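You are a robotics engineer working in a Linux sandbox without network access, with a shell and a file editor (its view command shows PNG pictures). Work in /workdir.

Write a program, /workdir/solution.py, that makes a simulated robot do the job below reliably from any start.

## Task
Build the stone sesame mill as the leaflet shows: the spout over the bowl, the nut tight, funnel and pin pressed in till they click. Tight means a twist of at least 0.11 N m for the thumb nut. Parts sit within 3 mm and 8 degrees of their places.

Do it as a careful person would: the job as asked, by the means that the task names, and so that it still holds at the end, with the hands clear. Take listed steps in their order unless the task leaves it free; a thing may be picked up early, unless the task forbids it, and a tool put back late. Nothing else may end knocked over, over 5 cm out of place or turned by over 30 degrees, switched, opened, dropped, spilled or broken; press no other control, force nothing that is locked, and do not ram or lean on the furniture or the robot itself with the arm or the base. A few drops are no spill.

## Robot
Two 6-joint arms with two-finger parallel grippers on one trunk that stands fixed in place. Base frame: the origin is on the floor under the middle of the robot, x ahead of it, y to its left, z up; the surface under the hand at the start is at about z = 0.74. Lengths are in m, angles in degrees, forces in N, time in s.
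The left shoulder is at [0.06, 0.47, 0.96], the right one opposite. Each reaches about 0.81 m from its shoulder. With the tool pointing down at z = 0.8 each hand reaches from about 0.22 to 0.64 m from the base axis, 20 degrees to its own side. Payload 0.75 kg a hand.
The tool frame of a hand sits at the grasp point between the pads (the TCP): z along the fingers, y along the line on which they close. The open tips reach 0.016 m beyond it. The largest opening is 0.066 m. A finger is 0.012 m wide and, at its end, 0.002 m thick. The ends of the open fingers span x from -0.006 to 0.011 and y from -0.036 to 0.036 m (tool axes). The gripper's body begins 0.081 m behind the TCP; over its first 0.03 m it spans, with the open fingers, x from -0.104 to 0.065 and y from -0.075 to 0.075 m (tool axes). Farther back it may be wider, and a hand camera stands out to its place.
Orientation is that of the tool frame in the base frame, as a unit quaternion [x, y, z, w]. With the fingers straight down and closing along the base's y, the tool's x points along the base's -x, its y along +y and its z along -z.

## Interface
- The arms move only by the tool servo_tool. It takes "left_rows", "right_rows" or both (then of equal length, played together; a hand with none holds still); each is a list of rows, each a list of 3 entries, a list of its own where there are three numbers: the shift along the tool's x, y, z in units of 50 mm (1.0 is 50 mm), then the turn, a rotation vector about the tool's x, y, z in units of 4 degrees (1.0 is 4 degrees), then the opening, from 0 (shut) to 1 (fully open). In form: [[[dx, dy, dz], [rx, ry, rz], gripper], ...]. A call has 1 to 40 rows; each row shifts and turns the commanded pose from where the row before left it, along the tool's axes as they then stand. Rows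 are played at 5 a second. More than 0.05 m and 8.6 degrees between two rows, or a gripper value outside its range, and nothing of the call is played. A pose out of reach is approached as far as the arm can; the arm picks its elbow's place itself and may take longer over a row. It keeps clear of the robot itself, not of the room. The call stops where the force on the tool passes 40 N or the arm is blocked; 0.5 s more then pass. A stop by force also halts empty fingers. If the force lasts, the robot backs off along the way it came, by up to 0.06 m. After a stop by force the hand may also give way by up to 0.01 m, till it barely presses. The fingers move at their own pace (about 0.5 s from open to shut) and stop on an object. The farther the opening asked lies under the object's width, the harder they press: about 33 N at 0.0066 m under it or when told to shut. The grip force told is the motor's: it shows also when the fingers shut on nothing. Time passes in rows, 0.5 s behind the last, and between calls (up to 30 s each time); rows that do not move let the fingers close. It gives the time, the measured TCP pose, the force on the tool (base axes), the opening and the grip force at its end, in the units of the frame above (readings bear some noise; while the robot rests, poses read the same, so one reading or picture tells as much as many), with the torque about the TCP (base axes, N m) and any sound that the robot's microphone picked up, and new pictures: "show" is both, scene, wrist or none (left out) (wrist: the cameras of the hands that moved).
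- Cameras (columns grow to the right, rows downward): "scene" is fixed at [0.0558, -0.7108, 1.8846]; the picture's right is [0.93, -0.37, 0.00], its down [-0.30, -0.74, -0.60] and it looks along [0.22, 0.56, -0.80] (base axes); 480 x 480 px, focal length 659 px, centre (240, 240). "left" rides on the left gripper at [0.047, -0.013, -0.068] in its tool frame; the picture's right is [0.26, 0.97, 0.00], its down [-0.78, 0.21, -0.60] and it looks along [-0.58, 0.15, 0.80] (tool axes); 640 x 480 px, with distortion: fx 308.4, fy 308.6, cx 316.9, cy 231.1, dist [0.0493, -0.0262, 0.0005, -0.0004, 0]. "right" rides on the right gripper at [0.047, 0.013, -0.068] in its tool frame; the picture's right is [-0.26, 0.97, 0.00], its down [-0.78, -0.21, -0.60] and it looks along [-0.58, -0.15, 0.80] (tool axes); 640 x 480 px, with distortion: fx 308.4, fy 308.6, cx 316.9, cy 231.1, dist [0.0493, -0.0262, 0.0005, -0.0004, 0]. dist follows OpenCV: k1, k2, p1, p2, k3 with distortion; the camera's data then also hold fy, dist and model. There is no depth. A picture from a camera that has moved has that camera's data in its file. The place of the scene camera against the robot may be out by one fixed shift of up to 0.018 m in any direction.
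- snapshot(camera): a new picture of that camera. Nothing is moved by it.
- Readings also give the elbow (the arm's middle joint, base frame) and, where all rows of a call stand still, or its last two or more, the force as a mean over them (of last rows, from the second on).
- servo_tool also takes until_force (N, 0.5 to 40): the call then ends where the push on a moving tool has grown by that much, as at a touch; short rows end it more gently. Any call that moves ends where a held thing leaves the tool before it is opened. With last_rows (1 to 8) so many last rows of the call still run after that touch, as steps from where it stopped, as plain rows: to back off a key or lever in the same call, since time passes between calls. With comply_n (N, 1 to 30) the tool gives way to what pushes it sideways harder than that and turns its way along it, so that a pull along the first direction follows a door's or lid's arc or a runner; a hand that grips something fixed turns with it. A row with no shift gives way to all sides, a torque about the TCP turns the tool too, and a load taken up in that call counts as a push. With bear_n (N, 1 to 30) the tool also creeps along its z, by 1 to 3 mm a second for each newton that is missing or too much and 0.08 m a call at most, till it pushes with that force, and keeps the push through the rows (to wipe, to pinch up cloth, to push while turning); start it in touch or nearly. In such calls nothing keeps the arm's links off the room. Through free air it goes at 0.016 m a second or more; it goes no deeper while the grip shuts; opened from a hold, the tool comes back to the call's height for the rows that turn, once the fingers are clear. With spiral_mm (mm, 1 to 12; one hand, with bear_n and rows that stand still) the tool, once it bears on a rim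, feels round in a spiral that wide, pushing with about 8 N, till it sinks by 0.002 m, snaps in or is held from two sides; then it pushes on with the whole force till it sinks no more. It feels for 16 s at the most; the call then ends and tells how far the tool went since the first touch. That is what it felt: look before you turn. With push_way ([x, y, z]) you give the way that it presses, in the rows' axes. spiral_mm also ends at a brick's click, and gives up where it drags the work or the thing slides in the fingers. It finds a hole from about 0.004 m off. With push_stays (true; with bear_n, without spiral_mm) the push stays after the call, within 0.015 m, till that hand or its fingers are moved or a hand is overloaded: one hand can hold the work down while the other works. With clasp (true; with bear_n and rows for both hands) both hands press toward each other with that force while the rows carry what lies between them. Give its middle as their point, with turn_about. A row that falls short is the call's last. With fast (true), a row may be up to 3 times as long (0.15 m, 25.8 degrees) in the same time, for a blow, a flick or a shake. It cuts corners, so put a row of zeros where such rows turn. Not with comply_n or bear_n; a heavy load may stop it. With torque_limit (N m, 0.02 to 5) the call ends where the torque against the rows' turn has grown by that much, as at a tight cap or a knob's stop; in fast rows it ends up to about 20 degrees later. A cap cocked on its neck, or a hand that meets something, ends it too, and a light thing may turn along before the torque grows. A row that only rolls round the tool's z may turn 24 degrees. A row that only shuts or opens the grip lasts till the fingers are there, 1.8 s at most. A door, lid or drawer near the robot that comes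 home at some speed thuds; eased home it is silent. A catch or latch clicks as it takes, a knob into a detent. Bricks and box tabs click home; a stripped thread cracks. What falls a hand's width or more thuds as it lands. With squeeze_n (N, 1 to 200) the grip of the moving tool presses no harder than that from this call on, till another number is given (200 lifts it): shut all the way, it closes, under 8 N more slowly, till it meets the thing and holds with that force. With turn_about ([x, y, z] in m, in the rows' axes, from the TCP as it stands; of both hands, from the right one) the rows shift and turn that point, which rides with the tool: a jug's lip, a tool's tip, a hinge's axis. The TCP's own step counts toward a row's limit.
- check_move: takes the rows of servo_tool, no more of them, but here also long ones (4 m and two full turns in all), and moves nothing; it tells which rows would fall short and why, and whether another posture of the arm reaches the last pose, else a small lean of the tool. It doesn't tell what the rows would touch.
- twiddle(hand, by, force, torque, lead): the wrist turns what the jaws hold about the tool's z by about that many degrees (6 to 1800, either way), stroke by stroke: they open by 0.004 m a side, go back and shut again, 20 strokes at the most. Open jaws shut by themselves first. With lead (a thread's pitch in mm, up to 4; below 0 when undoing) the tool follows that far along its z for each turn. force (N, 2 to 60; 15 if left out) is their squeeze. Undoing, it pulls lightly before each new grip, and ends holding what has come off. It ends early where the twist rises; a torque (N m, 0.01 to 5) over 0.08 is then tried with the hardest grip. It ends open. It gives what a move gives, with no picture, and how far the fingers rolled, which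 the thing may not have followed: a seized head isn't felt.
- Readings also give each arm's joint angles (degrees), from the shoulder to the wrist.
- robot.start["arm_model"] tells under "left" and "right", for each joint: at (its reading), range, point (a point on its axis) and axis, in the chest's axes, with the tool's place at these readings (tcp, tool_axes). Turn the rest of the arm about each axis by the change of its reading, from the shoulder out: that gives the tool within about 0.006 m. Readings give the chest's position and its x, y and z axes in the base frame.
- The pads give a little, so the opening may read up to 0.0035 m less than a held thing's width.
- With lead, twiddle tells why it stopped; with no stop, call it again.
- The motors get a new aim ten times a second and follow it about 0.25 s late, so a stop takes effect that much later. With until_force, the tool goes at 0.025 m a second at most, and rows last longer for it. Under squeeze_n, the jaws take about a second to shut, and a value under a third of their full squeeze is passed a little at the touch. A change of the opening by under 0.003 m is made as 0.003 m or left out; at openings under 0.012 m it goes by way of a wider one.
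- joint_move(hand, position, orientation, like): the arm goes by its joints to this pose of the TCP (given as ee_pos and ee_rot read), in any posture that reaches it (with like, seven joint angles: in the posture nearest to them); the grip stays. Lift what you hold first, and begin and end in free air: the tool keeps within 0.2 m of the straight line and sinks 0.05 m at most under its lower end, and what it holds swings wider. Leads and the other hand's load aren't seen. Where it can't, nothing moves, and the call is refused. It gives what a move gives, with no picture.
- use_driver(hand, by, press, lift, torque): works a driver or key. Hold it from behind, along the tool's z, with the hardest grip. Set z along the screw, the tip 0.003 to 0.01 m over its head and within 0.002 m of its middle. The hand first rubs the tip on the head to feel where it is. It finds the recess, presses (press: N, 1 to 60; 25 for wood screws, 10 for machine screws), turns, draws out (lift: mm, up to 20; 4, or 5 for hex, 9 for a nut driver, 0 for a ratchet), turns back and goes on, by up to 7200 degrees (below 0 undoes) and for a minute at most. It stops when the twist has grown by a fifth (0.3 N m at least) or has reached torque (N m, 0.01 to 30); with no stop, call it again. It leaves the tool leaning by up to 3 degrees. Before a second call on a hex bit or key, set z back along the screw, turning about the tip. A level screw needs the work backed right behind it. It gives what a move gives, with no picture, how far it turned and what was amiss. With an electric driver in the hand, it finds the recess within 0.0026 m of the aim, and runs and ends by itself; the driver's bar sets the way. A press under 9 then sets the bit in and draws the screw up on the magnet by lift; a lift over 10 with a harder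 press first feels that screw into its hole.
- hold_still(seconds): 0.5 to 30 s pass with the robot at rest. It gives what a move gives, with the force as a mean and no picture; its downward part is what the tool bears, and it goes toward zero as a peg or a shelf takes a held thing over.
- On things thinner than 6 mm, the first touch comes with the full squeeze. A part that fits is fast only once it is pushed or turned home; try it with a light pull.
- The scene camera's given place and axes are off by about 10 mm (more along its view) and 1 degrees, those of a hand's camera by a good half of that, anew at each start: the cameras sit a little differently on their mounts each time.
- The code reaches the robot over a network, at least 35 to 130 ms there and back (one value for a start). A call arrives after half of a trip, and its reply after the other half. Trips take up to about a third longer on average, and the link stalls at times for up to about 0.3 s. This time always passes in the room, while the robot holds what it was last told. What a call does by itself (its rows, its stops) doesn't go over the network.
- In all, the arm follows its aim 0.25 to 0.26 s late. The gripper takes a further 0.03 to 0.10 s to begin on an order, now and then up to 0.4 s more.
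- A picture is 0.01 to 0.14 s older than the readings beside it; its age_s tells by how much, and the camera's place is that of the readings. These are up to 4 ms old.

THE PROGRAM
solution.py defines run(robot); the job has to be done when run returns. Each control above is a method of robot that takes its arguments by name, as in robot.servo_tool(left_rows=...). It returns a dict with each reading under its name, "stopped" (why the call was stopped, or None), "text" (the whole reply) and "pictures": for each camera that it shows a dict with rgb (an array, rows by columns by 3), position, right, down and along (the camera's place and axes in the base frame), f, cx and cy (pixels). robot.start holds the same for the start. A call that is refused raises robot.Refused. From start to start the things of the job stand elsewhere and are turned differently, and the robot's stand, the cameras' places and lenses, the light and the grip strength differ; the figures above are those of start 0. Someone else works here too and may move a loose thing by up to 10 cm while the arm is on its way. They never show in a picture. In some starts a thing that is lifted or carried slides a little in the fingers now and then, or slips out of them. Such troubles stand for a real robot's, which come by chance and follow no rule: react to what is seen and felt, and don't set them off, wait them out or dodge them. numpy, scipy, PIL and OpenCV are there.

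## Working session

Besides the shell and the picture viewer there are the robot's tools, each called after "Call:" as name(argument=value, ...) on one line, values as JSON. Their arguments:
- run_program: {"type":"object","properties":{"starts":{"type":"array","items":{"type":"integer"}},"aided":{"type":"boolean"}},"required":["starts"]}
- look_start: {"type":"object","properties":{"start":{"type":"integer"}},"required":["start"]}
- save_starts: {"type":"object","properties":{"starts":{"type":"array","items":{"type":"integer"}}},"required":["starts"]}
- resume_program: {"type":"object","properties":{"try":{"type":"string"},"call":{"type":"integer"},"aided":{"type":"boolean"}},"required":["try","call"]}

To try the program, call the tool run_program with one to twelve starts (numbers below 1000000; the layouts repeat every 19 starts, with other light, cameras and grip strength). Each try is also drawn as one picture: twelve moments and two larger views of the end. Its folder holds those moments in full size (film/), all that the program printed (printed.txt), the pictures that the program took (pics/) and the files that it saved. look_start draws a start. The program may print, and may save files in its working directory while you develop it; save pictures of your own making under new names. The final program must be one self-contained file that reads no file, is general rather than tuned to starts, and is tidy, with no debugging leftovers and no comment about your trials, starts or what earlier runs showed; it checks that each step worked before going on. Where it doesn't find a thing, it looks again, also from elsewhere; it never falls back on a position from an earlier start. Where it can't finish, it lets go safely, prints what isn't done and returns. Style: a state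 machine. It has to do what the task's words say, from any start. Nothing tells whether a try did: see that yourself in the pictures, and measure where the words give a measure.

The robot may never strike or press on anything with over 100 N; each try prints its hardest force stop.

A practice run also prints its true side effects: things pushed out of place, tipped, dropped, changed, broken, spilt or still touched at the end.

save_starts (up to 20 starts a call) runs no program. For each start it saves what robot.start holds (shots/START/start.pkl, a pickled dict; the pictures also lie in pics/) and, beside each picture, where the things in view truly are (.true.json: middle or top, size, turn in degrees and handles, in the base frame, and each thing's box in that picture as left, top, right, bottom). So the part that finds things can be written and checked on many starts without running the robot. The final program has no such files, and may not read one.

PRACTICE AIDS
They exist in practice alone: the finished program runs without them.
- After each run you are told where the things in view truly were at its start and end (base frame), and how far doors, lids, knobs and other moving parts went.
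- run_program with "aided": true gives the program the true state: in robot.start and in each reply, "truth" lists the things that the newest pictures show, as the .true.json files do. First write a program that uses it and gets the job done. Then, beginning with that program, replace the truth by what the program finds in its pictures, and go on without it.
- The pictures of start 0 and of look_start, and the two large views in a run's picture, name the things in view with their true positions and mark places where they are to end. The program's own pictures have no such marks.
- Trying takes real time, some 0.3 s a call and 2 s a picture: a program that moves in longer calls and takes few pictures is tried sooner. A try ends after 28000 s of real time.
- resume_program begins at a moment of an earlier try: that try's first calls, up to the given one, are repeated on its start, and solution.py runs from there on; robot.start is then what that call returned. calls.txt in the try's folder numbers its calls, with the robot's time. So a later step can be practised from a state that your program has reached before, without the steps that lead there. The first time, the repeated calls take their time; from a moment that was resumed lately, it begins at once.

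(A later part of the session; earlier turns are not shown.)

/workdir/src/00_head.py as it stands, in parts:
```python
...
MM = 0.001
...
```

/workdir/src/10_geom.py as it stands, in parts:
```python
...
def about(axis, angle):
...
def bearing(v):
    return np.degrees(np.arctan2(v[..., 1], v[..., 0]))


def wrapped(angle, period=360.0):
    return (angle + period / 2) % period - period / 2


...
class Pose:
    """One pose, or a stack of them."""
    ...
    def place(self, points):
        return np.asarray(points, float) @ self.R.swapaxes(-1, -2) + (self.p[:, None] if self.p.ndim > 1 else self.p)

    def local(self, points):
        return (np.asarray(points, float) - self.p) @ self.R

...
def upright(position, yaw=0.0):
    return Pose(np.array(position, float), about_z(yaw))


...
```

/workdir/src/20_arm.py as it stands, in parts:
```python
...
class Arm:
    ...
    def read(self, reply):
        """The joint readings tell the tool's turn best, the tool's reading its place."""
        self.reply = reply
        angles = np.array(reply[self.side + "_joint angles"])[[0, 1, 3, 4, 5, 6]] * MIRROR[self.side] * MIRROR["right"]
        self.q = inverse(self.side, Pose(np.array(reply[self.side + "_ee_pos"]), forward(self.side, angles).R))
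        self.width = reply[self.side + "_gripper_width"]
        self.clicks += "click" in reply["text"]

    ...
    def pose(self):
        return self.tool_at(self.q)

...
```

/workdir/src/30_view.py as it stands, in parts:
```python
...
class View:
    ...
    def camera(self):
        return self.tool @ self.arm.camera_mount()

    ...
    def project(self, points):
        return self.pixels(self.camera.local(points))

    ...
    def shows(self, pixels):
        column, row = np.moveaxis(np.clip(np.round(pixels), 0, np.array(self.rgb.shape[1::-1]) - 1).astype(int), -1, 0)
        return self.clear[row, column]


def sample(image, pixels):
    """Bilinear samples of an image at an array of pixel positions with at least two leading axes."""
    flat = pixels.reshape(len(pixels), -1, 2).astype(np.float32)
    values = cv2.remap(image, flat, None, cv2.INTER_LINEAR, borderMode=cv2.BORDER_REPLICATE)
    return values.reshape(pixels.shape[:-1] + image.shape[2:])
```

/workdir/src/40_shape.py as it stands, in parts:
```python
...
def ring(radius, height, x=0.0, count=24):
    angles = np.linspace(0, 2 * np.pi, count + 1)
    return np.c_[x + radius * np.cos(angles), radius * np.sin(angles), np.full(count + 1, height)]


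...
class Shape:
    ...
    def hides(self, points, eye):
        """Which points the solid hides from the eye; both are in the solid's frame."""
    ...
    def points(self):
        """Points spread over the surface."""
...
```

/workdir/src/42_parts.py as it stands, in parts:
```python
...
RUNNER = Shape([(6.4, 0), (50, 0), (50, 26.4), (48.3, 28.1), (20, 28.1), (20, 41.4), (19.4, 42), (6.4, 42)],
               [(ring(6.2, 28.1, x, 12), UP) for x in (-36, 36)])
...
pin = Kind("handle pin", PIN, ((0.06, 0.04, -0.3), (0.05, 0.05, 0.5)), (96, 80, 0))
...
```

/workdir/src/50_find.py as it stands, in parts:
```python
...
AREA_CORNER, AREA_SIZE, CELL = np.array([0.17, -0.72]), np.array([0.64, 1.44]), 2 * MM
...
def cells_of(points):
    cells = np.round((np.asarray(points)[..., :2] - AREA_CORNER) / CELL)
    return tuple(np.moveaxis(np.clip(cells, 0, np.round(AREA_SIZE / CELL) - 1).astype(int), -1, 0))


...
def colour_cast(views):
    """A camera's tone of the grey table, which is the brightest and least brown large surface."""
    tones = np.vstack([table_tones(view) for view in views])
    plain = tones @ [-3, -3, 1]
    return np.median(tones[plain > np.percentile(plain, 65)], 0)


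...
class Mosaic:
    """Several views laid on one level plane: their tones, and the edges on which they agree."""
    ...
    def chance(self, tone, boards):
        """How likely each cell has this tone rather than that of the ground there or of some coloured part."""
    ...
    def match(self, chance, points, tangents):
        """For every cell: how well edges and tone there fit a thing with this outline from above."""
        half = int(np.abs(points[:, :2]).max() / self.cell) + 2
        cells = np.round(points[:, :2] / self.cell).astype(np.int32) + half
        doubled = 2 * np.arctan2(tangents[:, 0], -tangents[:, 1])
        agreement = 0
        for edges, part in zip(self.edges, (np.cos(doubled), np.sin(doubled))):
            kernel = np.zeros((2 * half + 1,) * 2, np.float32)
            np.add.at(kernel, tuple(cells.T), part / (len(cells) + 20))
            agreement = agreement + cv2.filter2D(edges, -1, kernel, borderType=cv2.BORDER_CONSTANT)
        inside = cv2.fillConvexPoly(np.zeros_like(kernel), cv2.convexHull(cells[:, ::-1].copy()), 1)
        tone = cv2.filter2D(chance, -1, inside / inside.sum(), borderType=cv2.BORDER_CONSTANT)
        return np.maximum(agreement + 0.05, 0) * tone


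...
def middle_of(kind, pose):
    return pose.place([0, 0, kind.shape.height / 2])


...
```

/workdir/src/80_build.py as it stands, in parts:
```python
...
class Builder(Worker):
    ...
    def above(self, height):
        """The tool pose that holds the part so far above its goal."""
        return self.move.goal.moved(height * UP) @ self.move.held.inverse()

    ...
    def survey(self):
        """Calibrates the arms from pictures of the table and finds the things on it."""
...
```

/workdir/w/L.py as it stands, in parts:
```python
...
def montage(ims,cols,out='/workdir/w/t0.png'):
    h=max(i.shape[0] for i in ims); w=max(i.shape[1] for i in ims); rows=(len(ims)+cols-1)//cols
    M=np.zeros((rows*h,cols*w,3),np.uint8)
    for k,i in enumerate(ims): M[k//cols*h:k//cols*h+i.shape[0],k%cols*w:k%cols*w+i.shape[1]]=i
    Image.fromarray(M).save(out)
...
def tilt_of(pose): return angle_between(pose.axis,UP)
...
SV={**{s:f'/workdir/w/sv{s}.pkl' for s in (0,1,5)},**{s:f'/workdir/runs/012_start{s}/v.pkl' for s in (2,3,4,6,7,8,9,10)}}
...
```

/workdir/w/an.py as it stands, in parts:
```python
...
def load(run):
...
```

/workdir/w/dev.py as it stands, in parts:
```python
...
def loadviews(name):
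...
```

```bash
cd /workdir; cat w/L.py w/det.py w/fleck.py w/pl.py; cat src/40_shape.py; ls runs | tr '\n' ' '
```

```text
import glob,sys
for _f in sorted(glob.glob('/workdir/src/*.py'))+['/workdir/w/dev.py']: exec(compile(open(_f).read(),_f,'exec'))
from PIL import Image, ImageDraw
def montage(ims,cols,out='/workdir/w/t0.png'):
    h=max(i.shape[0] for i in ims); w=max(i.shape[1] for i in ims); rows=(len(ims)+cols-1)//cols
    M=np.zeros((rows*h,cols*w,3),np.uint8)
    for k,i in enumerate(ims): M[k//cols*h:k//cols*h+i.shape[0],k%cols*w:k%cols*w+i.shape[1]]=i
    Image.fromarray(M).save(out)
def facing(v,centre,half,n=400,up=UP,gamma=1.0):
    "re-rendered picture looking straight at centre, world up on top; returns image and projector"
    c=v.camera; z=unit(np.array(centre)-c.p); x=unit(np.cross(z,up)); y=np.cross(z,x); R=np.c_[x,y,z]
    f=n/2/half*np.linalg.norm(np.array(centre)-c.p); K=np.array([[f,0,n/2],[0,f,n/2],[0,0,1]])
    H=v.K@c.R.T@R@np.linalg.inv(K)
    im=cv2.warpPerspective(v.rgb,H,(n,n),flags=cv2.WARP_INVERSE_MAP|cv2.INTER_CUBIC)
    if gamma!=1: im=(255*(im/255.)**gamma).astype(np.uint8)
    def pr(P):
        L=(np.asarray(P)-c.p)@R; return L[...,:2]/L[...,2:]*f+n/2
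    return im,pr
NAME={'sesame bowl':'BOWL','catch pan':'PAN','furrowed millstone':'BED','runner stone':'RUNNER','brass collar':'COLLAR','thumb nut':'NUT','copper funnel':'FUNNEL','handle pin':'PIN','wooden grip':'GRIP','mill base':'BASE'}
def overlay(v,shape,pose,half,n=480,cam=None,gamma=.75,centre=None):
    c=pose.place([0,0,shape.height/2]) if centre is None else centre
    im,pr=facing(v,c,half,n,gamma=gamma); im=im.copy()
    P,T,w=shape.edges(pose.local(v.camera.p),half/22); P=pose.place(P); ok=v.shows(v.project(P))
    for p,o in zip(pr(P),ok):
        if np.abs(p).max()<5000: cv2.circle(im,(int(p[0]*16),int(p[1]*16)),14,(0,255,0) if o else (255,0,0),-1,cv2.LINE_AA,4)
    return im
def sees(v,p,dmax=.35):
    L=v.camera.local(p); return L[2]>.03 and np.linalg.norm(L)<dmax and v.shows(v.pixels(L))
def tilt_of(pose): return angle_between(pose.axis,UP)
def truth_fit(n,t,V,dmax=.42):
    sh=globals()[NAME[n]]; c=np.array(t['centre'])
    if n=='catch pan': c=c-about_z(t['yaw'])[:,0]*.014
    vs=[v for v in V if sees(v,c,dmax)]; best=None
    for az in (range(0,360,30) if t['tilt']>3 else [0]):
        R=about_z(az)@about_y(t['tilt']) if t['tilt']>3 else about_z(t['yaw']); g=Pose(c-R[:,2]*sh.height/2,R)
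        if not vs: return None,vs,None
        f=fit_shape(sh,g,in_room(vs),freedom(3,2,1,8 if t['tilt']>3 else 1,UP) if t['tilt']<=3 else freedom(3,2,4,10))
        if best is None or f.support>best.support: best=f
    return best,vs,(best.pose.place([0,0,sh.height/2])-c)*1e3
def truth_report(V,T):
    for n in NAME:
        if n in T and n not in('mill base','handle pin','copper funnel'):
            f,vs,d=truth_fit(n,T[n],V)
            if f: print('    %-20s'%n,T[n]['centre'],len(vs),'sup %.2f'%f.support,d.round(1))
SV={**{s:f'/workdir/w/sv{s}.pkl' for s in (0,1,5)},**{s:f'/workdir/runs/012_start{s}/v.pkl' for s in (2,3,4,6,7,8,9,10)}}
def tune(build,par,cases,keys=None,steps=(1,.5,.25),spread=None,rounds=2):
    "cases: [pose, views]; coordinate ascent on support"
    spread=freedom(.6,.6,.4,.6) if spread is None else spread
    def ev(p,keep=False):
        sh=build(**p); s=0
        for c in cases:
            f=fit_shape(sh,c[0],in_room(c[1]),spread,searches=0); s+=f.support
            if keep: c[0]=f.pose
        return s/len(cases)
    ev(par,True); best=ev(par); print('start %.3f'%best)
    for st in steps:
        for r in range(rounds):
            for k in keys or par:
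                for d in (st,-st):
                    while True:
                        p=dict(par); p[k]+=d; s=ev(p)
                        if s>best+.0005: par,best=p,s
                        else: break
            ev(par,True); best=ev(par)
        print('%.3f'%best,{k:round(v,2) for k,v in par.items()})
    return par
exec(open('w/L.py').read())
GT=pickle.load(open('w/gt.pkl','rb')); ims=[]
for s in map(int,sys.argv[1:]):
    arms,V,D=loadviews(SV[s]); V=V[:18]
    for a in arms.values(): a.cast=colour_cast([v for v in V if v.arm is a])
    sc=Scene(); F=Finder(V,{}); t0=time.time(); line=''; sc.map_table(F.mosaic(.74,CELL))
    for k in FIXED+LOOSE:
        S=next(n for n in GT[s] if globals()[n] is k.shape); g=Pose(*GT[s][S]); t=time.time(); F.boards=sc.boards
        f=F.find(k,sc.room_for(k))
        if f is None: print(s,k.name,'NONE',Finder.log); continue
        sc.poses[k]=f.pose; d=np.linalg.norm(middle_of(k,f.pose)-middle_of(k,g))*1e3; a=angle_between(f.pose.axis,g.axis); y=wrapped(bearing(g.R.T@f.pose.R[:,0]),k.period) if k.period else 0
        if k is base: sc.map_clutter(D['points'])
        line+=' %s %.2f'%(S[:4],max(l[-1] for l in Finder.log))
        if d>2.5 or a>6 or abs(y)>6: print('  ',s,k.name,'d %.1f a %.1f y %.1f'%(d,a,y),'tilt %.0f/%.0f'%(tilt_of(f.pose),tilt_of(g)),middle_of(k,g).round(3),Finder.log if d>2.5 or a>20 else '')
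        elif len(Finder.log)>1: line+='[%.2f]'%sorted(l[-1] for l in Finder.log)[-2]
    print(s,'%.0fs'%(time.time()-t0),line,flush=True)
    m=F.mosaic(.74,CELL); t=m.tones; g=t[...,2]-(t[...,0]-t[...,1])/3; rgb=np.clip(170*np.exp(np.dstack([g+t[...,0],g,g-t[...,1]])),0,255); rgb[~sc.table,2]=255; rgb[sc.clutter>.745,1]=0
    ims.append(np.uint8(rgb[::-1,::-1][::2,::2]))
montage(ims,3,f'w/t{sys.argv[1]}.png')
exec(open('w/L.py').read())
GT=pickle.load(open('w/gt.pkl','rb'))
g=np.arange(-48,48.1,.5); X,Y=np.meshgrid(g,g); Rr=np.hypot(X,Y); ringm=(Rr>23)&(Rr<46)&(np.hypot(np.abs(X)-36,Y)>10)
def top(v,P):
    loc=np.stack([X,Y,np.full_like(X,28.1)],-1).reshape(-1,3)*MM; px=v.project(P.place(loc)); ok=(v.shows(px)&~RUNNER.hides(loc,P.local(v.camera.p))).reshape(X.shape)&(Rr>20.5)&(Rr<48)&(np.hypot(np.abs(X)-36,Y)>7)
    im=np.log(cv2.remap(v.rgb,px.reshape(*X.shape,2).astype(np.float32),None,cv2.INTER_LINEAR).mean(2)+4); w=ok*1.
    bl=lambda s: cv2.GaussianBlur(im*w,(0,0),s*2)/(cv2.GaussianBlur(w,(0,0),s*2)+1e-6)
    d=bl(1.2)-bl(3.); m=ringm&(cv2.erode(np.uint8(ok),np.ones((9,9)))>0)
    return d*m/(d[m].std()+1e-9),m
S=[]
for run in ('020_start3','020_start1','018_start8'):
    arms,V,D=loadviews('runs/%s/v.pkl'%run); _,_,Sv=loadviews('runs/%s/survey.pkl'%run)
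    n,p,ix=[k for k in D['keep'] if k[0]=='runner stone'][0]; P=Pose(*p); yaw=Sv['truth']['runner stone']['yaw']
    if abs(wrapped(bearing(P.R[:,0])-yaw))>90: P=P@upright([0,0,0],180)
    S+=[top(V[i],P) for i in ix[:2]]
cor=lambda a,b: (a[0]*b[0]).sum()/(a[1]&b[1]).sum()
print(np.array([[cor(a,b) for b in S] for a in S]).round(2)); print([round(cor(S[0],(b[0][::-1,::-1],b[1][::-1,::-1])),2) for b in S])
T=sum(s[0] for s in S)/(sum(s[1]*1. for s in S)+.5); A=(T[::-1,::-1]-T)*ringm
pk=np.argwhere((A==ndimage.maximum_filter(A,11))&(A>0)); pk=sorted(pk,key=lambda p:-A[tuple(p)])[:20]
print([(int(round(g[c])),int(round(g[r]))) for r,c in pk],[round(A[r,c],1) for r,c in pk])
exec(open('w/L.py').read())
GT=pickle.load(open('w/gt.pkl','rb'))
for s in map(int,sys.argv[1:]):
    arms,V,D=loadviews(SV[s]); V=V[:18]; arms=[arms['left'],arms['right']]
    for a in arms: a.cast=colour_cast([v for v in V if v.arm is a])
    sc=Scene(); F=Finder(V,{}); sc.map_table(F.mosaic(.74,CELL))
    for k in FIXED+LOOSE:
        sc.poses[k]=squared(k,Pose(*GT[s][next(n for n in GT[s] if globals()[n] is k.shape)]))
    sc.map_clutter(D['points']); P=Planner(arms,sc); t0=time.time(); line=''
    for k,seat in SEATS.items():
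        goal=sc.poses[seat.on]@upright([seat.x*MM,0,seat.z*MM]); m=P.move(k,goal)
        if m is None: line+=' | %s NONE(%.1f,%.1f)'%(k.name[:8],P.options(k,sc.poses[k]).max(),P.options(k,goal).max())
        else:
            q=m.arm.joints_for((m.goal@m.grasp).moved(UP*P.rise(k,m.goal)))
            line+=' | %s %.1f%s%s l%.0f b%.0f'%(k.name.split()[-1][:4],m.worth,m.arm.side[0].upper(),'' if m.to_seat else ' VIA',angle_between(m.grasp.axis,-UP),q[2])
        sc.poses[k]=goal
        if k is nut:
            a,run=P.stroke(k); line+=' stroke %s %d l%.0f b%.0f'%(a.side[0],10*len(run.p)-10,angle_between(run.axis[0],-UP),a.joints_for(goal@run)[:,2].min())
    print(s,'%.0fs'%(time.time()-t0),[round(np.hypot(*(sc.poses[base].p-SHOULDER[x])[:2]),2) for x in SHOULDER],line,flush=True)
# ---------------------------------------------------------------- shapes

def ring(radius, height, x=0.0, count=24):
    angles = np.linspace(0, 2 * np.pi, count + 1)
    return np.c_[x + radius * np.cos(angles), radius * np.sin(angles), np.full(count + 1, height)]


def rectangle(x0, x1, half_width, height):
    return np.array([[x0, -half_width, height], [x1, -half_width, height], [x1, half_width, height],
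                     [x0, half_width, height], [x0, -half_width, height]], float)


def pieces(starts, ends, spacing):
    """Middles, directions and line numbers of the short pieces that lines divide into."""
    counts = np.maximum(np.round(np.linalg.norm(ends - starts, axis=1) / spacing), 1).astype(int)
    line = np.repeat(np.arange(len(counts)), counts)
    share = (np.arange(len(line)) - np.repeat(np.cumsum(counts) - counts, counts) + 0.5) / counts[line]
    return starts[line] + share[:, None] * (ends - starts)[line], unit(ends - starts)[line], line


class Shape:
    """A solid of revolution about z, from its outline (radius, height) in mm, run through anticlockwise.

    `wires` are further sharp edges, each a polyline with the direction it can be seen from. `blocks` are
    further solids, each an upright prism: x, y, half length, half width, added radius, top. `notch` is the
    half angle about the x axis in which the outermost rim is missing.
    """

    CELL, HALO = 0.25 * MM, 0.04

    def __init__(self, outline, wires=(), blocks=(), notch=0.0):
        self.outline = np.array(outline or [(0, 0), (0, 1), (0, 2)], float) * MM
        self.radius, self.height = self.outline.max(0)
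        self.notch, self.blocks = notch, np.array(blocks, float).reshape(-1, 6) * MM
        self.extent = max([self.radius] + [np.hypot(abs(x) + a, abs(y) + b) + r for x, y, a, b, r, _ in self.blocks])
        along = np.roll(self.outline, -1, 0) - self.outline
        self.normals = unit(np.c_[along[:, 1], -along[:, 0]])
        lines = [(a * MM, b * MM, facing) for wire, facing in wires
                 for a, b in zip(np.array(wire, float), np.array(wire, float)[1:])]
        self.wires = np.array(lines, float).reshape(-1, 3, 3)
        self.wire_length = np.linalg.norm(self.wires[:, 1] - self.wires[:, 0], axis=1).sum()
        inside = np.zeros(np.int32(np.array([self.height, self.radius]) / self.CELL) + 4, np.uint8)
        cv2.fillPoly(inside, [np.int32(np.round(self.outline / self.CELL + [0, 1]))], 1)
        self.core = ndimage.distance_transform_edt(inside) > 2.5
        halo = round(self.HALO / self.CELL)
        self.distances = np.float32(ndimage.distance_transform_edt(1 - np.pad(inside, ((halo, halo), (0, halo)))) * self.CELL)

    def gap(self, points):
        """Distances from points in the solid's frame to the solid, up to the halo's width."""
        x, y, z = points.T
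        rows = np.clip((z + self.HALO) / self.CELL + 1.5, 0, self.distances.shape[0] - 1).astype(int)
        gap = self.distances[rows, np.minimum(np.hypot(x, y) / self.CELL + 0.5, self.distances.shape[1] - 1).astype(int)]
        for bx, by, length, width, radius, top in self.blocks:
            beside = np.hypot(np.maximum(np.abs(x - bx) - length, 0), np.maximum(np.abs(y - by) - width, 0)) - radius
            gap = np.minimum(gap, np.hypot(np.maximum(beside, 0), np.maximum(np.maximum(z - top, -z), 0)))
        return gap

    def hides(self, points, eye):
        """Which points the solid hides from the eye; both are in the solid's frame."""
        direction = unit(eye - points)
        size = np.hypot(self.radius, self.height / 2)
        middle = ((np.array([0, 0, self.height / 2]) - points) * direction).sum(1)
        first = np.clip(middle - size, 0.001, None)
        last = np.clip(middle + size, first, np.linalg.norm(eye - points, axis=1))
        steps = first[:, None] + (last - first)[:, None] * np.linspace(0, 1, 48) ** 1.6
        probes = points[:, None] + steps[..., None] * direction[:, None]
        rows = np.clip(probes[..., 2] / self.CELL + 1.5, 0, self.core.shape[0] - 1).astype(int)
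        columns = np.clip(np.hypot(probes[..., 0], probes[..., 1]) / self.CELL + 0.5, 0, self.core.shape[1] - 1)
        return self.core[rows, columns.astype(int)].any(1)

    def edges(self, eye, spacing):
        """Points and directions along the contours and sharp edges seen from the eye, and which are wires."""
        (r, z), (nr, nz) = self.outline.T, self.normals.T
        reach, toward = np.hypot(eye[0], eye[1]), np.arctan2(eye[1], eye[0])
        counts = np.where(r > 0, np.maximum(2 * np.pi * r / spacing, 12), 0).astype(int)
        corner = np.repeat(np.arange(len(r)), counts)
        angle = 2 * np.pi * (np.arange(len(corner)) - np.repeat(np.cumsum(counts) - counts, counts)) / counts[corner]
        front = [nr[k] * (reach * np.cos(angle - toward) - r[corner]) + nz[k] * (eye[2] - z[corner]) > 0
                 for k in (corner - 1, corner)]
        bend = nr[corner - 1] * nz[corner] - nz[corner - 1] * nr[corner]
        keep = ((front[0] != front[1]) & (bend > 0)) | (front[0] & front[1] & (bend > 0.85))
        keep &= (np.cos(angle) <= np.cos(np.radians(self.notch))) | (r[corner] < 0.7 * self.radius)
        corner, angle = corner[keep], angle[keep]
        circles = np.c_[r[corner] * np.cos(angle), r[corner] * np.sin(angle), z[corner]]
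        tangents = np.c_[-np.sin(angle), np.cos(angle), np.zeros(len(angle))]
        walls = np.flatnonzero(nr > 0.2)
        grazing = (r - nz * (eye[2] - z) / np.maximum(nr, 0.2))[walls] / reach
        walls, offset = np.tile(walls[np.abs(grazing) < 1], 2), np.arccos(grazing[np.abs(grazing) < 1])
        angle = toward + np.r_[offset, -offset]
        starts, ends = (np.c_[r[k] * np.cos(angle), r[k] * np.sin(angle), z[k]] for k in (walls, (walls + 1) % len(r)))
        long = np.linalg.norm(ends - starts, axis=1) > 0.6 * spacing
        sides, side_tangents, _ = pieces(starts[long], ends[long], spacing)
        wires = self.wires[((eye - self.wires[:, 0]) * self.wires[:, 2]).sum(1) > 0]
        wire_points, wire_tangents, _ = pieces(wires[:, 0], wires[:, 1], spacing)
        points = np.vstack([circles, sides, wire_points])
        seen = ~self.hides(points, eye)
        wired = np.arange(len(points)) >= len(circles) + len(sides)
        return points[seen], np.vstack([tangents, side_tangents, wire_tangents])[seen], wired[seen]

    @cached_property
    def points(self):
        """Points spread over the surface."""
        corners, spacing = np.c_[self.outline, np.zeros(len(self.outline))], 2 * MM + self.radius / 15
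        circles = np.vstack([corners, pieces(corners, np.roll(corners, -1, 0), spacing)[0]])
        return np.vstack([ring(r, z, count=int(2 * np.pi * r / spacing) + 1) for r, z, _ in circles]
                         + [rectangle(x - a, x + a, b, z) for x, _, a, b, _, top in self.blocks for z in (0.7 * top, top)])


002_start1 003_start12 004_start3 005_start13 006_start13 007_start13 007_start2 007_start7 008_start4 009_start4 010_start13 010_start2 010_start7 011_start0 011_start1 011_start5 012_start10 012_start2 012_start3 012_start4 012_start6 012_start7 012_start8 012_start9 013_start3 013_start8 014_start8 014_start9 015_start9 016_start9 017_start9 018_start3 018_start8 018_start9 019_start3 019_start8 020_start1 020_start3 020_start8 020_start9 021_start3 022_start3 023_start3 024_start3 025_start3 026_start3 
```

```bash
cd /workdir; export OMP_NUM_THREADS=1; cat > w/pin1.py <<'EOF'
exec(open('w/L.py').read())
GT=pickle.load(open('w/gt.pkl','rb')); ims=[]; ims2=[]; M={}
for s in range(11):
    arms,V,D=loadviews(SV[s]); V=V[:18]
    for a in arms.values(): a.cast=colour_cast([v for v in V if v.arm is a])
    g=Pose(*GT[s]['PIN']); c=middle_of(pin,g); B={k:Pose(*GT[s][n]) for k,n in((fittings_board,'FITTINGS_BOARD'),(stone_board,'STONE_BOARD'))}
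    m=Mosaic(V,.756,CELL); ch=m.chance(pin.tone,B); i,j=cells_of(c); sl=np.s_[i-40:i+40,j-40:j+40]
    t=m.tones[sl]; gg=t[...,2]-(t[...,0]-t[...,1])/3; rgb=np.uint8(np.clip(200*np.exp(np.dstack([gg+t[...,0],gg,gg-t[...,1]])),0,255))
    ims.append(cv2.resize(np.vstack([rgb,np.uint8(np.dstack([ch[sl]]*3)*255)]),None,fx=2.5,fy=2.5))
    print(s,c.round(3),round(tilt_of(g)),m.tones[i,j].round(2))
montage(ims,6)
EOF
python3 w/pin1.py
```

```text
0 [ 0.461 -0.157  0.755] 96 [ 0.03  0.01 -0.15]
1 [ 0.541 -0.372  0.777] 0 [ 0.06  0.03 -0.67]
2 [ 0.485 -0.293  0.757] 97 [0.03 0.01 0.04]
3 [ 0.378 -0.286  0.758] 97 [ 0.02  0.01 -0.03]
4 [ 0.411 -0.152  0.755] 95 [ 0.03  0.02 -0.17]
5 [ 0.439 -0.157  0.757] 95 [ 0.03  0.03 -0.02]
6 [ 0.468 -0.263  0.758] 96 [ 0.08  0.07 -0.46]
7 [ 0.469 -0.2    0.754] 94 [ 0.02 -0.01  0.05]
8 [ 0.455 -0.367  0.755] 96 [ 0.04  0.03 -0.35]
9 [ 0.387 -0.245  0.756] 96 [ 0.04  0.01 -0.06]
10 [ 0.367 -0.256  0.758] 94 [ 0.04  0.02 -0.17]
```

View /workdir/w/t0.png

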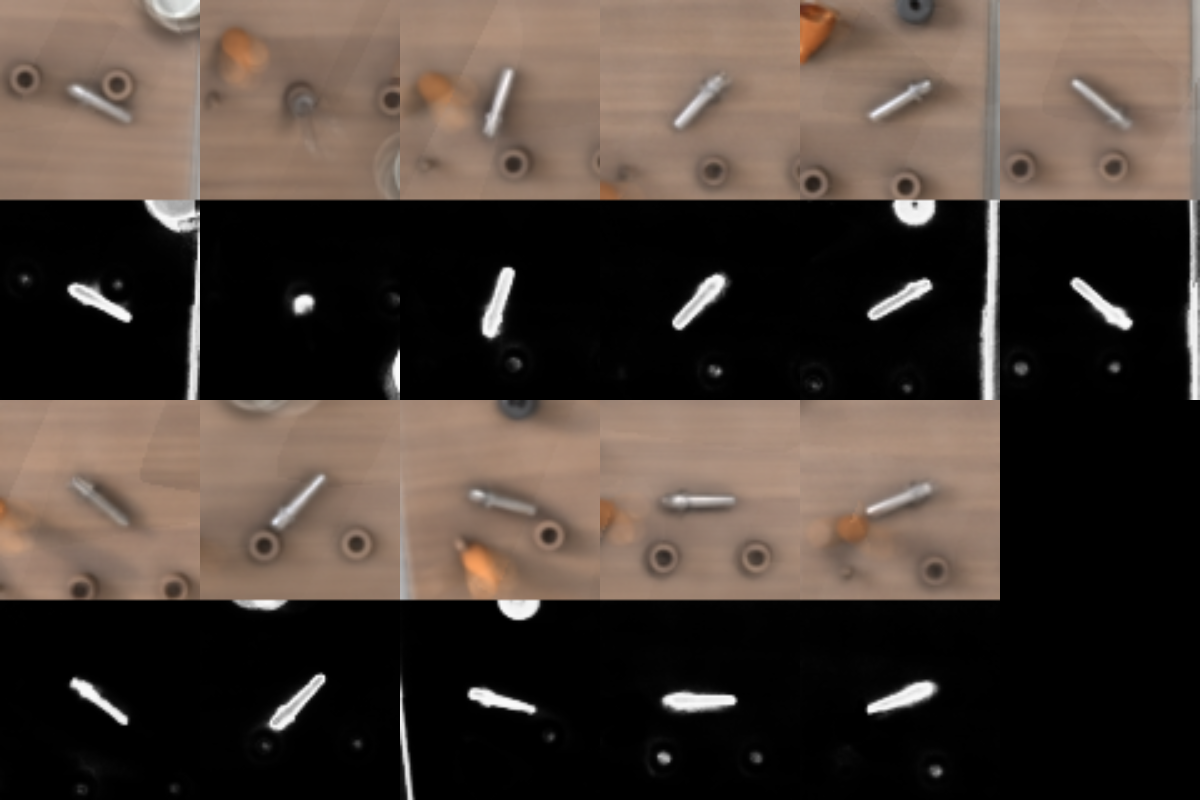

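```bash
cd /workdir; export OMP_NUM_THREADS=1; cp -r src w/src_bak4; python3 - <<'EOF'
import re
p='src/50_find.py'; s=open(p).read()
s=s.replace('''        """For every cell: how well edges and tone there fit a thing with this outline from above."""
        half = int(np.abs(points[:, :2]).max() / self.cell) + 2
''','''        """For every cell: how well a thing with this outline from above fits the edges there, has the tone
        there and stands out by it from the ground round about."""
        half = int(np.abs(points[:, :2]).max() / self.cell) + 6
''')
s=s.replace('''        tone = cv2.filter2D(chance, -1, inside / inside.sum(), borderType=cv2.BORDER_CONSTANT)
        return np.maximum(agreement + 0.05, 0) * tone
''','''        around = cv2.dilate(inside, np.ones((9, 9))) - cv2.dilate(inside, np.ones((3, 3)))
        tone, beside = (cv2.filter2D(chance, -1, area / area.sum(), borderType=cv2.BORDER_CONSTANT) for area in (inside, around))
        return np.maximum(agreement + 0.05 + 0.3 * np.maximum(tone - 2 * beside, 0), 0) * tone
''')
open(p,'w').write(s)
EOF
(python3 w/det.py 0 1 2 3 4 5 > w/o1.txt 2>&1 &  python3 w/det.py 6 7 8 9 10 > w/o2.txt 2>&1; wait); cut -c1-330 w/o1.txt w/o2.txt
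```

```text
   0 funnel d 20.8 a 110.0 y 0.0 tilt 68/71 [ 0.614 -0.077  0.752] [([0.598, -0.067, 0.761], 0.171, 0.21, 0.085)]
   0 thumb nut d 0.8 a 6.9 y 0.0 tilt 7/0 [ 0.464 -0.38   0.746] 
0 18s  BASE 0.34[0.22] FITT 0.30 STON 0.27[0.16] PAN 0.48 RUNN 0.37[0.21] BED 0.33 BOWL 0.65 FUNN 0.09 GRIP 0.46 COLL 0.38 NUT 0.40 PIN 0.16[0.11]
1 17s  BASE 0.37[0.23] FITT 0.37 STON 0.33[0.15] PAN 0.35 RUNN 0.37 BED 0.19 BOWL 0.67 FUNN 0.24 GRIP 0.52 COLL 0.37 NUT 0.57 PIN 0.17[0.06]
2 18s  BASE 0.37[0.23] FITT 0.37 STON 0.29[0.14] PAN 0.45 RUNN 0.37[0.19] BED 0.31 BOWL 0.37 FUNN 0.22 GRIP 0.49 COLL 0.29 NUT 0.36[0.08] PIN 0.20
   3 brass collar d 1.2 a 13.9 y 0.0 tilt 14/0 [ 0.482 -0.177  0.756] 
3 19s  BASE 0.36[0.22] FITT 0.32 STON 0.35 PAN 0.49 RUNN 0.38[0.19] BED 0.31 BOWL 0.43 FUNN 0.29 GRIP 0.46 COLL 0.28 NUT 0.42[0.28] PIN 0.18[0.12]
   4 handle pin d 5.4 a 2.2 y 0.0 tilt 97/95 [ 0.411 -0.152  0.755] [([0.412, -0.152, 0.749], 0.302, 0.29, 0.158), ([0.564, 0.506, 0.751], 0.233, 0.12, 0.06), ([0.628, 0.562, 0.752], 0.169, 0.12, 0.051)]
4 18s  BASE 0.34[0.20] FITT 0.39 STON 0.23 PAN 0.43 RUNN 0.32 BED 0.15[0.03] BOWL 0.41 FUNN 0.35 GRIP 0.48 COLL 0.23 NUT 0.42[0.26] PIN 0.16
5 17s  BASE 0.34[0.23] FITT 0.39 STON 0.32 PAN 0.41 RUNN 0.33[0.14] BED 0.23 BOWL 0.29 FUNN 0.26 GRIP 0.43 COLL 0.33 NUT 0.53[0.20] PIN 0.16[0.12]
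   6 funnel d 15.8 a 9.0 y 0.0 tilt 66/71 [ 0.616 -0.193  0.763] [([0.615, -0.177, 0.76], 0.142, 0.31, 0.117)]
   6 handle pin d 3.9 a 3.8 y 0.0 tilt 93/96 [ 0.468 -0.263  0.758] [([0.648, -0.177, 0.753], 0.171, 0.17, 0.07), ([0.569, 0.417, 0.749], 0.17, 0.2, 0.082), ([0.47, -0.264, 0.755], 0.169, 0.34, 0.139)]
6 18s  BASE 0.37[0.21] FITT 0.39[0.10] STON 0.26 PAN 0.38 RUNN 0.32[0.14] BED 0.24 BOWL 0.47 FUNN 0.12 GRIP 0.39 COLL 0.40 NUT 0.57 PIN 0.14
   7 brass collar d 0.7 a 8.5 y 0.0 tilt 39/36 [ 0.527 -0.346  0.75 ] 
   7 thumb nut d 4.0 a 8.8 y 0.0 tilt 59/51 [ 0.396 -0.351  0.752] [([0.395, -0.351, 0.755], 0.547, 0.44, 0.327), ([0.238, -0.109, 0.748], 0.305, 0.4, 0.218), ([0.238, 0.128, 0.747], 0.283, 0.41, 0.22)]
   7 handle pin d 2.6 a 5.8 y 0.0 tilt 88/94 [ 0.469 -0.2    0.754] [([0.469, -0.2, 0.757], 0.303, 0.34, 0.185), ([0.37, -0.349, 0.749], 0.246, 0.2, 0.101), ([0.568, -0.342, 0.758], 0.16, 0.14, 0.058)]
7 18s  BASE 0.34[0.20] FITT 0.35 STON 0.28[0.14] PAN 0.51 RUNN 0.44[0.19] BED 0.31 BOWL 0.60 FUNN 0.28 GRIP 0.46 COLL 0.27 NUT 0.33 PIN 0.18
8 19s  BASE 0.36[0.24] FITT 0.38 STON 0.35 PAN 0.47 RUNN 0.46[0.23] BED 0.38 BOWL 0.57 FUNN 0.37 GRIP 0.36 COLL 0.34 NUT 0.34[0.25] PIN 0.12[0.09]
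9 18s  BASE 0.34[0.21] FITT 0.38 STON 0.32[0.16] PAN 0.45 RUNN 0.40 BED 0.23 BOWL 0.47 FUNN 0.34 GRIP 0.50 COLL 0.39 NUT 0.48[0.22] PIN 0.16[0.09]
   10 handle pin d 999.8 a 6.2 y 0.0 tilt 90/94 [ 0.367 -0.256  0.758] [([0.371, -0.256, 0.76], 0.249, 0.21, 0.105), ([0.781, 0.654, 0.759], 0.216, 0.28, 0.13), ([0.346, -0.344, 0.759], 0.14, 0.13, 0.048)]
10 18s  BASE 0.30[0.19] FITT 0.30 STON 0.29 PAN 0.40 RUNN 0.42[0.27] BED 0.43 BOWL 0.37 FUNN 0.23 GRIP 0.32 COLL 0.29 NUT 0.27 PIN 0.13
```

```bash
cd /workdir; export OMP_NUM_THREADS=1; sed -i 's/0.05 + 0.3 \* np.maximum(tone - 2 \* beside, 0), 0) \* tone/0.05 + 0.7 * np.maximum(tone - 3 * beside, 0), 0) * tone/' src/50_find.py
cat > w/fl2.py <<'EOF'
exec(open('w/L.py').read())
FLECKS = np.array([(20,-24),(10,34),(28,-12),(-12,-26),(29,22),(29,13),(1,30),(8,24),(2,38),(-4,-30),(18,15),(-32,18),(22,26),(-26,-24),(-11,-38),(36,13),(-22,8),(-8,22),(-14,30),(-26,-7)])
def darkness(pose,views):
    spots = np.c_[FLECKS, np.full(len(FLECKS), 28.1)] * MM
    depths = []
    for view in views:
        grey = np.log(view.rgb.mean(2, dtype=np.float32) + 4)
        core, halo = (sample(grey, view.project(pose.place(spots[:, None] + ring(r, 0, count=8) * MM))).mean(1) for r in (0.9, 3.5))
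        seen = view.shows(view.project(pose.place(spots))) & ~RUNNER.hides(spots, pose.local(view.camera.p))
        depths += list(np.clip(halo - core, -0.08, 0.08)[seen])
    return np.mean(depths or [0.0]),len(depths)
for f in sorted(glob.glob('runs/0[12]*/survey.pkl')):
    run=f.split('/')[1]
    try: arms,V,D=loadviews('runs/%s/v.pkl'%run)
    except Exception as e: continue
    _,_,Sv=loadviews(f); yaw=Sv['truth']['runner stone']['yaw']; c=np.array(Sv['truth']['runner stone']['centre'])
    out=[]
    for n,p,ix in [k for k in D.get('keep',[]) if k[0]=='runner stone']:
        P=Pose(*p)
        if np.linalg.norm(middle_of(runner,P)-c)>.01: continue
        if abs(wrapped(bearing(P.R[:,0])-yaw))>90: P=P@upright([0,0,0],180)
        vs=[V[i] for i in ix]; out.append('%d: %.3f/%.3f'%(len(vs),darkness(P,vs)[0],darkness(P@upright([0,0,0],180),vs)[0]))
    print(run,out)
EOF
python3 w/fl2.py > w/o3.txt 2>&1 &
python3 w/det.py 0 4 6 8 10 > w/o1.txt 2>&1; wait; cut -c1-330 w/o1.txt w/o3.txt
```

```text
   0 thumb nut d 0.8 a 6.9 y 0.0 tilt 7/0 [ 0.464 -0.38   0.746] 
0 17s  BASE 0.38[0.25] FITT 0.36 STON 0.30 PAN 0.54 RUNN 0.35[0.20] BED 0.31 BOWL 0.70 FUNN 0.31 GRIP 0.56 COLL 0.43 NUT 0.45 PIN 0.19[0.12]
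   4 handle pin d 5.4 a 2.2 y 0.0 tilt 97/95 [ 0.411 -0.152  0.755] [([0.412, -0.152, 0.749], 0.431, 0.29, 0.189), ([0.564, 0.506, 0.751], 0.233, 0.12, 0.06)]
4 18s  BASE 0.36[0.22] FITT 0.46 STON 0.26 PAN 0.49 RUNN 0.33 BED 0.15[0.03] BOWL 0.41 FUNN 0.42 GRIP 0.58 COLL 0.25 NUT 0.50 PIN 0.19
   6 handle pin d 3.8 a 3.5 y 0.0 tilt 93/96 [ 0.468 -0.263  0.758] [([0.65, -0.177, 0.753], 0.253, 0.16, 0.08), ([0.469, -0.264, 0.755], 0.242, 0.35, 0.172), ([0.569, 0.417, 0.749], 0.17, 0.2, 0.082)]
6 18s  BASE 0.42[0.24] FITT 0.47 STON 0.29 PAN 0.43 RUNN 0.29[0.14] BED 0.24 BOWL 0.45 FUNN 0.19 GRIP 0.38 COLL 0.45 NUT 0.60 PIN 0.17
8 18s  BASE 0.40[0.27] FITT 0.44 STON 0.40 PAN 0.53 RUNN 0.49[0.21] BED 0.36 BOWL 0.61 FUNN 0.43 GRIP 0.34 COLL 0.39 NUT 0.42 PIN 0.15[0.09]
   10 handle pin d 1004.2 a 6.3 y 0.0 tilt 90/94 [ 0.367 -0.256  0.758] [([0.371, -0.256, 0.76], 0.392, 0.21, 0.132), ([0.781, 0.658, 0.757], 0.274, 0.27, 0.141), ([0.346, -0.344, 0.759], 0.201, 0.13, 0.057)]
10 18s  BASE 0.34[0.21] FITT 0.35 STON 0.33 PAN 0.45 RUNN 0.44[0.24] BED 0.40 BOWL 0.37 FUNN 0.27 GRIP 0.37 COLL 0.34 NUT 0.32 PIN 0.14
018_start3 ['2: 0.073/-0.061', '1: 0.066/-0.044', '1: 0.072/-0.067']
018_start8 ['2: 0.072/-0.057', '1: 0.080/-0.054', '1: 0.057/-0.047']
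018_start9 []
020_start1 ['2: 0.071/-0.063', '1: 0.040/-0.059', '3: 0.069/-0.063', '4: 0.061/-0.058']
020_start3 ['2: 0.071/-0.056', '1: 0.065/-0.045', '3: 0.069/-0.052', '4: 0.071/-0.055']
020_start8 []
020_start9 []
```

```bash
cd /workdir; grep -h "heard" runs/*/log.txt | cut -c1-200 | sed 's/call [0-9]* //' | sort | uniq -c | sort -rn | head; grep -n "JOINT_LOW\|JOINT_HIGH" src/10_geom.py | head -3; grep -n "def \|^class" src/10_geom.py | tr '\n' ';'; tail -32 runs/026_start3/log.txt | cut -c1-230
```

```text
      1    servo_tool ['heard: snap']
102:JOINT_LOW = np.array([-120.0, -70.0, 17.0, -160.0, 14.0, -168.0])
103:JOINT_HIGH = np.array([120.0, 78.0, 158.0, 160.0, 120.0, 168.0])
131:    return np.minimum(q - JOINT_LOW, JOINT_HIGH - q).min(-1)
3:def unit(v):;8:def turn(rotation_vector):;12:def turn_of(matrix):;16:def about(axis, angle):;25:def about_y(angle):;29:def about_z(angle):;33:def bearing(v):;37:def wrapped(angle, period=360.0):;41:def angle_between(a, b):;45:def swing(a, b):;54:class Pose:;59:    def __matmul__(self, other):;62:    def __getitem__(self, index):;66:    def axis(self):;69:    def inverse(self):;72:    def place(self, points):;75:    def local(self, points):;78:    def moved(self, shift):;81:    def turned(self, rotation, pivot):;84:    def toward(self, other, share):;88:def upright(position, yaw=0.0):;92:def leaning(heading, lean):;106:def forward(side, q):;113:def inverse(side, pose):;123:def jacobian(side, q):;129:def joint_margin(q):;      down 14 lag [0.9 0.2 4.5] dq [ 0.05 -0.07 -0.73  0.13  0.69 -0.17] F [1.5, -0.9, 4.2] M [0.21, 0.3, 0.0] w 43.9 n 649
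      down 0 lag [-0.   0.3  2.2] dq [ 0.07 -0.44  0.44 -0.17 -0.34  0.3 ] F [0.9, -1.3, 4.7] M [0.31, 0.1, -0.02] w 43.9 n 650
      push 3 [0.422, 0.008, 0.883] tilt 0 [0.861, 0.905] lag [-0.1  0.4  1.7] dq [-0.03 -0.27  0.17  0.14 -0.04  0.18] F [-1.8, 3.7, 7.9] M [0.01, 0.22, -0.01] w 32.8 n 653
      push 6 [0.421, 0.008, 0.883] tilt 0 [0.861, 0.905] lag [-0.2  0.5  1.5] dq [-0.06 -0.38  0.41  0.21 -0.25  0.18] F [3.9, -3.9, 11.9] M [0.03, 0.19, 0.0] w 32.8 n 655
      push 8 [0.421, 0.008, 0.883] tilt 0 [0.861, 0.905] lag [-0.3  0.6  1.3] dq [-0.15 -0.4   0.46  0.51 -0.28  0.09] F [-3.3, 2.8, 13.0] M [-0.23, 0.02, 0.03] w 32.8 n 657
      push 10 [0.421, 0.008, 0.883] tilt 1 [0.86, 0.905] lag [-0.4  0.6  0.5] dq [-0.23 -0.39  0.59  0.72 -0.42  0.01] F [4.6, -5.7, 15.7] M [-0.22, 0.05, 0.03] w 32.8 n 659
   call 660 servo_tool ['heard: snap']
      push 12 [0.422, 0.008, 0.882] tilt 1 [0.86, 0.905] lag [-0.2  1.3 -0.2] dq [-0.23 -0.3   0.51  0.93 -0.24  0.1 ] F [5.0, -6.7, 16.6] M [0.0, 0.21, -0.01] w 32.8 n 661
      push 14 [0.422, 0.008, 0.882] tilt 1 [0.859, 0.905] lag [-0.2  1.4 -0.3] dq [-0.23 -0.41  0.74  0.92 -0.46  0.12] F [-2.2, 1.2, 16.1] M [-0.26, 0.05, 0.04] w 32.8 n 663
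      push 16 [0.422, 0.008, 0.882] tilt 1 [0.859, 0.905] lag [-0.3  1.4 -0.4] dq [-0.33 -0.24  0.39  1.23 -0.08  0.08] F [4.1, -6.4, 21.0] M [-0.06, 0.28, 0.01] w 32.8 n 665
      push 18 [0.422, 0.008, 0.882] tilt 1 [0.859, 0.905] lag [-0.4  1.5 -0.5] dq [-0.36 -0.26  0.45  1.32 -0.11  0.16] F [0.5, -1.4, 19.5] M [-0.35, 0.15, 0.04] w 32.8 n 667
      push 20 [0.422, 0.008, 0.882] tilt 1 [0.859, 0.905] lag [-0.6  1.7 -0.8] dq [-0.53 -0.3   0.53  1.83 -0.16  0.1 ] F [-3.4, 1.9, 20.1] M [-0.43, 0.18, 0.01] w 33.1 n 669
[0.422, 0.008, 0.882] tilt 0 [0.86, 0.904]
[-53.0301  54.053   34.1979   1.3773  78.1039   2.1697]
      down 14 lag [-1.8  0.8 -6. ] dq [-0.16  0.07  0.96  0.22 -0.59 -0.56] F [7.5, -10.5, 2.7] M [0.21, 0.24, -0.02] w 0.0 n 675
      down 0 lag [-1.6 -0.8  1.8] dq [-0.21 -0.2   0.04  0.13  0.11 -0.11] F [3.7, -5.1, 4.0] M [0.34, 0.11, 0.0] w 0.0 n 676
      down 14 lag [-1.   0.2 -0.2] dq [-0.03 -0.18  0.35 -0.09 -0.14  0.27] F [4.3, -5.7, 4.3] M [0.31, 0.11, 0.01] w 0.0 n 678
      down 0 lag [ 0.3 -0.8  4. ] dq [ 0.   -0.13 -0.49 -0.07  0.36  0.2 ] F [0.5, -1.7, 4.5] M [0.28, 0.09, 0.0] w 0.0 n 679
      down 14 lag [-0.3  0.3 -1.8] dq [-0.01 -0.04  0.41  0.03 -0.33 -0.12] F [2.8, -4.8, 4.0] M [0.16, 0.29, 0.05] w 0.0 n 681
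      down 0 lag [0.4 0.1 2.2] dq [ 0.03 -0.17 -0.08  0.02  0.1  -0.07] F [1.3, -2.3, 4.1] M [0.13, 0.26, -0.01] w 0.0 n 682
      wedge 3 [0.422, 0.007, 0.882] tilt 0 [0.86, 0.904] lag [ 1.1 -1.1  2. ] dq [ 0.01 -0.07 -0.19  0.03 -0.19 -0.09] F [-0.5, 0.9, 7.8] M [-0.22, -0.13, 0.0] w 0.0 n 685
      wedge 6 [0.422, 0.007, 0.882] tilt 0 [0.86, 0.904] lag [ 1.1 -1.1  1.9] dq [ 0.01 -0.16  0.    0.03 -0.4  -0.09] F [8.8, -11.6, 13.5] M [0.39, 0.21, 0.01] w 0.0 n 687
      wedge 8 [0.422, 0.008, 0.882] tilt 0 [0.86, 0.904] lag [ 1.  -0.5  2.1] dq [ 0.14 -0.3   0.21 -0.28 -0.47  0.14] F [-1.7, 2.3, 11.0] M [-0.16, -0.21, -0.01] w 0.0 n 689
      wedge 10 [0.422, 0.008, 0.882] tilt 0 [0.86, 0.904] lag [ 1.  -0.5  2.1] dq [ 0.14 -0.11 -0.14 -0.28 -0.1   0.14] F [-2.5, 2.8, 10.7] M [-0.28, -0.1, 0.01] w 0.0 n 691
      wedge 12 [0.422, 0.008, 0.882] tilt 0 [0.86, 0.904] lag [ 0.9 -0.5  2.1] dq [ 0.13 -0.13 -0.11 -0.28 -0.12  0.13] F [-0.1, 0.9, 14.8] M [-0.28, -0.17, -0.02] w 0.0 n 693
      wedge 14 [0.422, 0.008, 0.882] tilt 0 [0.86, 0.904] lag [ 0.9 -0.6  2. ] dq [ 0.13 -0.1  -0.14 -0.28 -0.11  0.12] F [3.5, -5.1, 17.0] M [-0.2, -0.2, 0.0] w 0.0 n 695
      wedge 16 [0.422, 0.008, 0.882] tilt 0 [0.86, 0.904] lag [ 0.8 -0.5  2. ] dq [ 0.16 -0.14 -0.07 -0.38 -0.15  0.16] F [0.1, -1.1, 18.3] M [-0.2, -0.22, 0.02] w 0.0 n 697
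      wedge 18 [0.421, 0.008, 0.882] tilt 0 [0.86, 0.904] lag [ 0.7 -0.4  2. ] dq [ 0.12 -0.09 -0.18 -0.28  0.01  0.02] F [3.7, -4.6, 20.7] M [-0.22, 0.07, 0.08] w 0.0 n 699
      wedge 21 [0.421, 0.008, 0.882] tilt 0 [0.86, 0.904] lag [ 0.5 -0.3  2. ] dq [ 0.11 -0.24  0.1  -0.27 -0.22  0.11] F [2.6, -2.9, 21.4] M [-0.29, -0.11, 0.0] w 0.0 n 701
   call 702 servo_tool ['stopped in row 3 (left hand): the force on the tool passed its limit at 40 N (the readings are from after the stop); the commanded pose is now the measured one']
TROUBLE the left arm was stopped: stopped in row 3 (left hand): the force on the tool passed its limit at 40 N (the readings are from after the stop); the commanded pose is now the measured one
RECOVER funnel n 702 t 132
```

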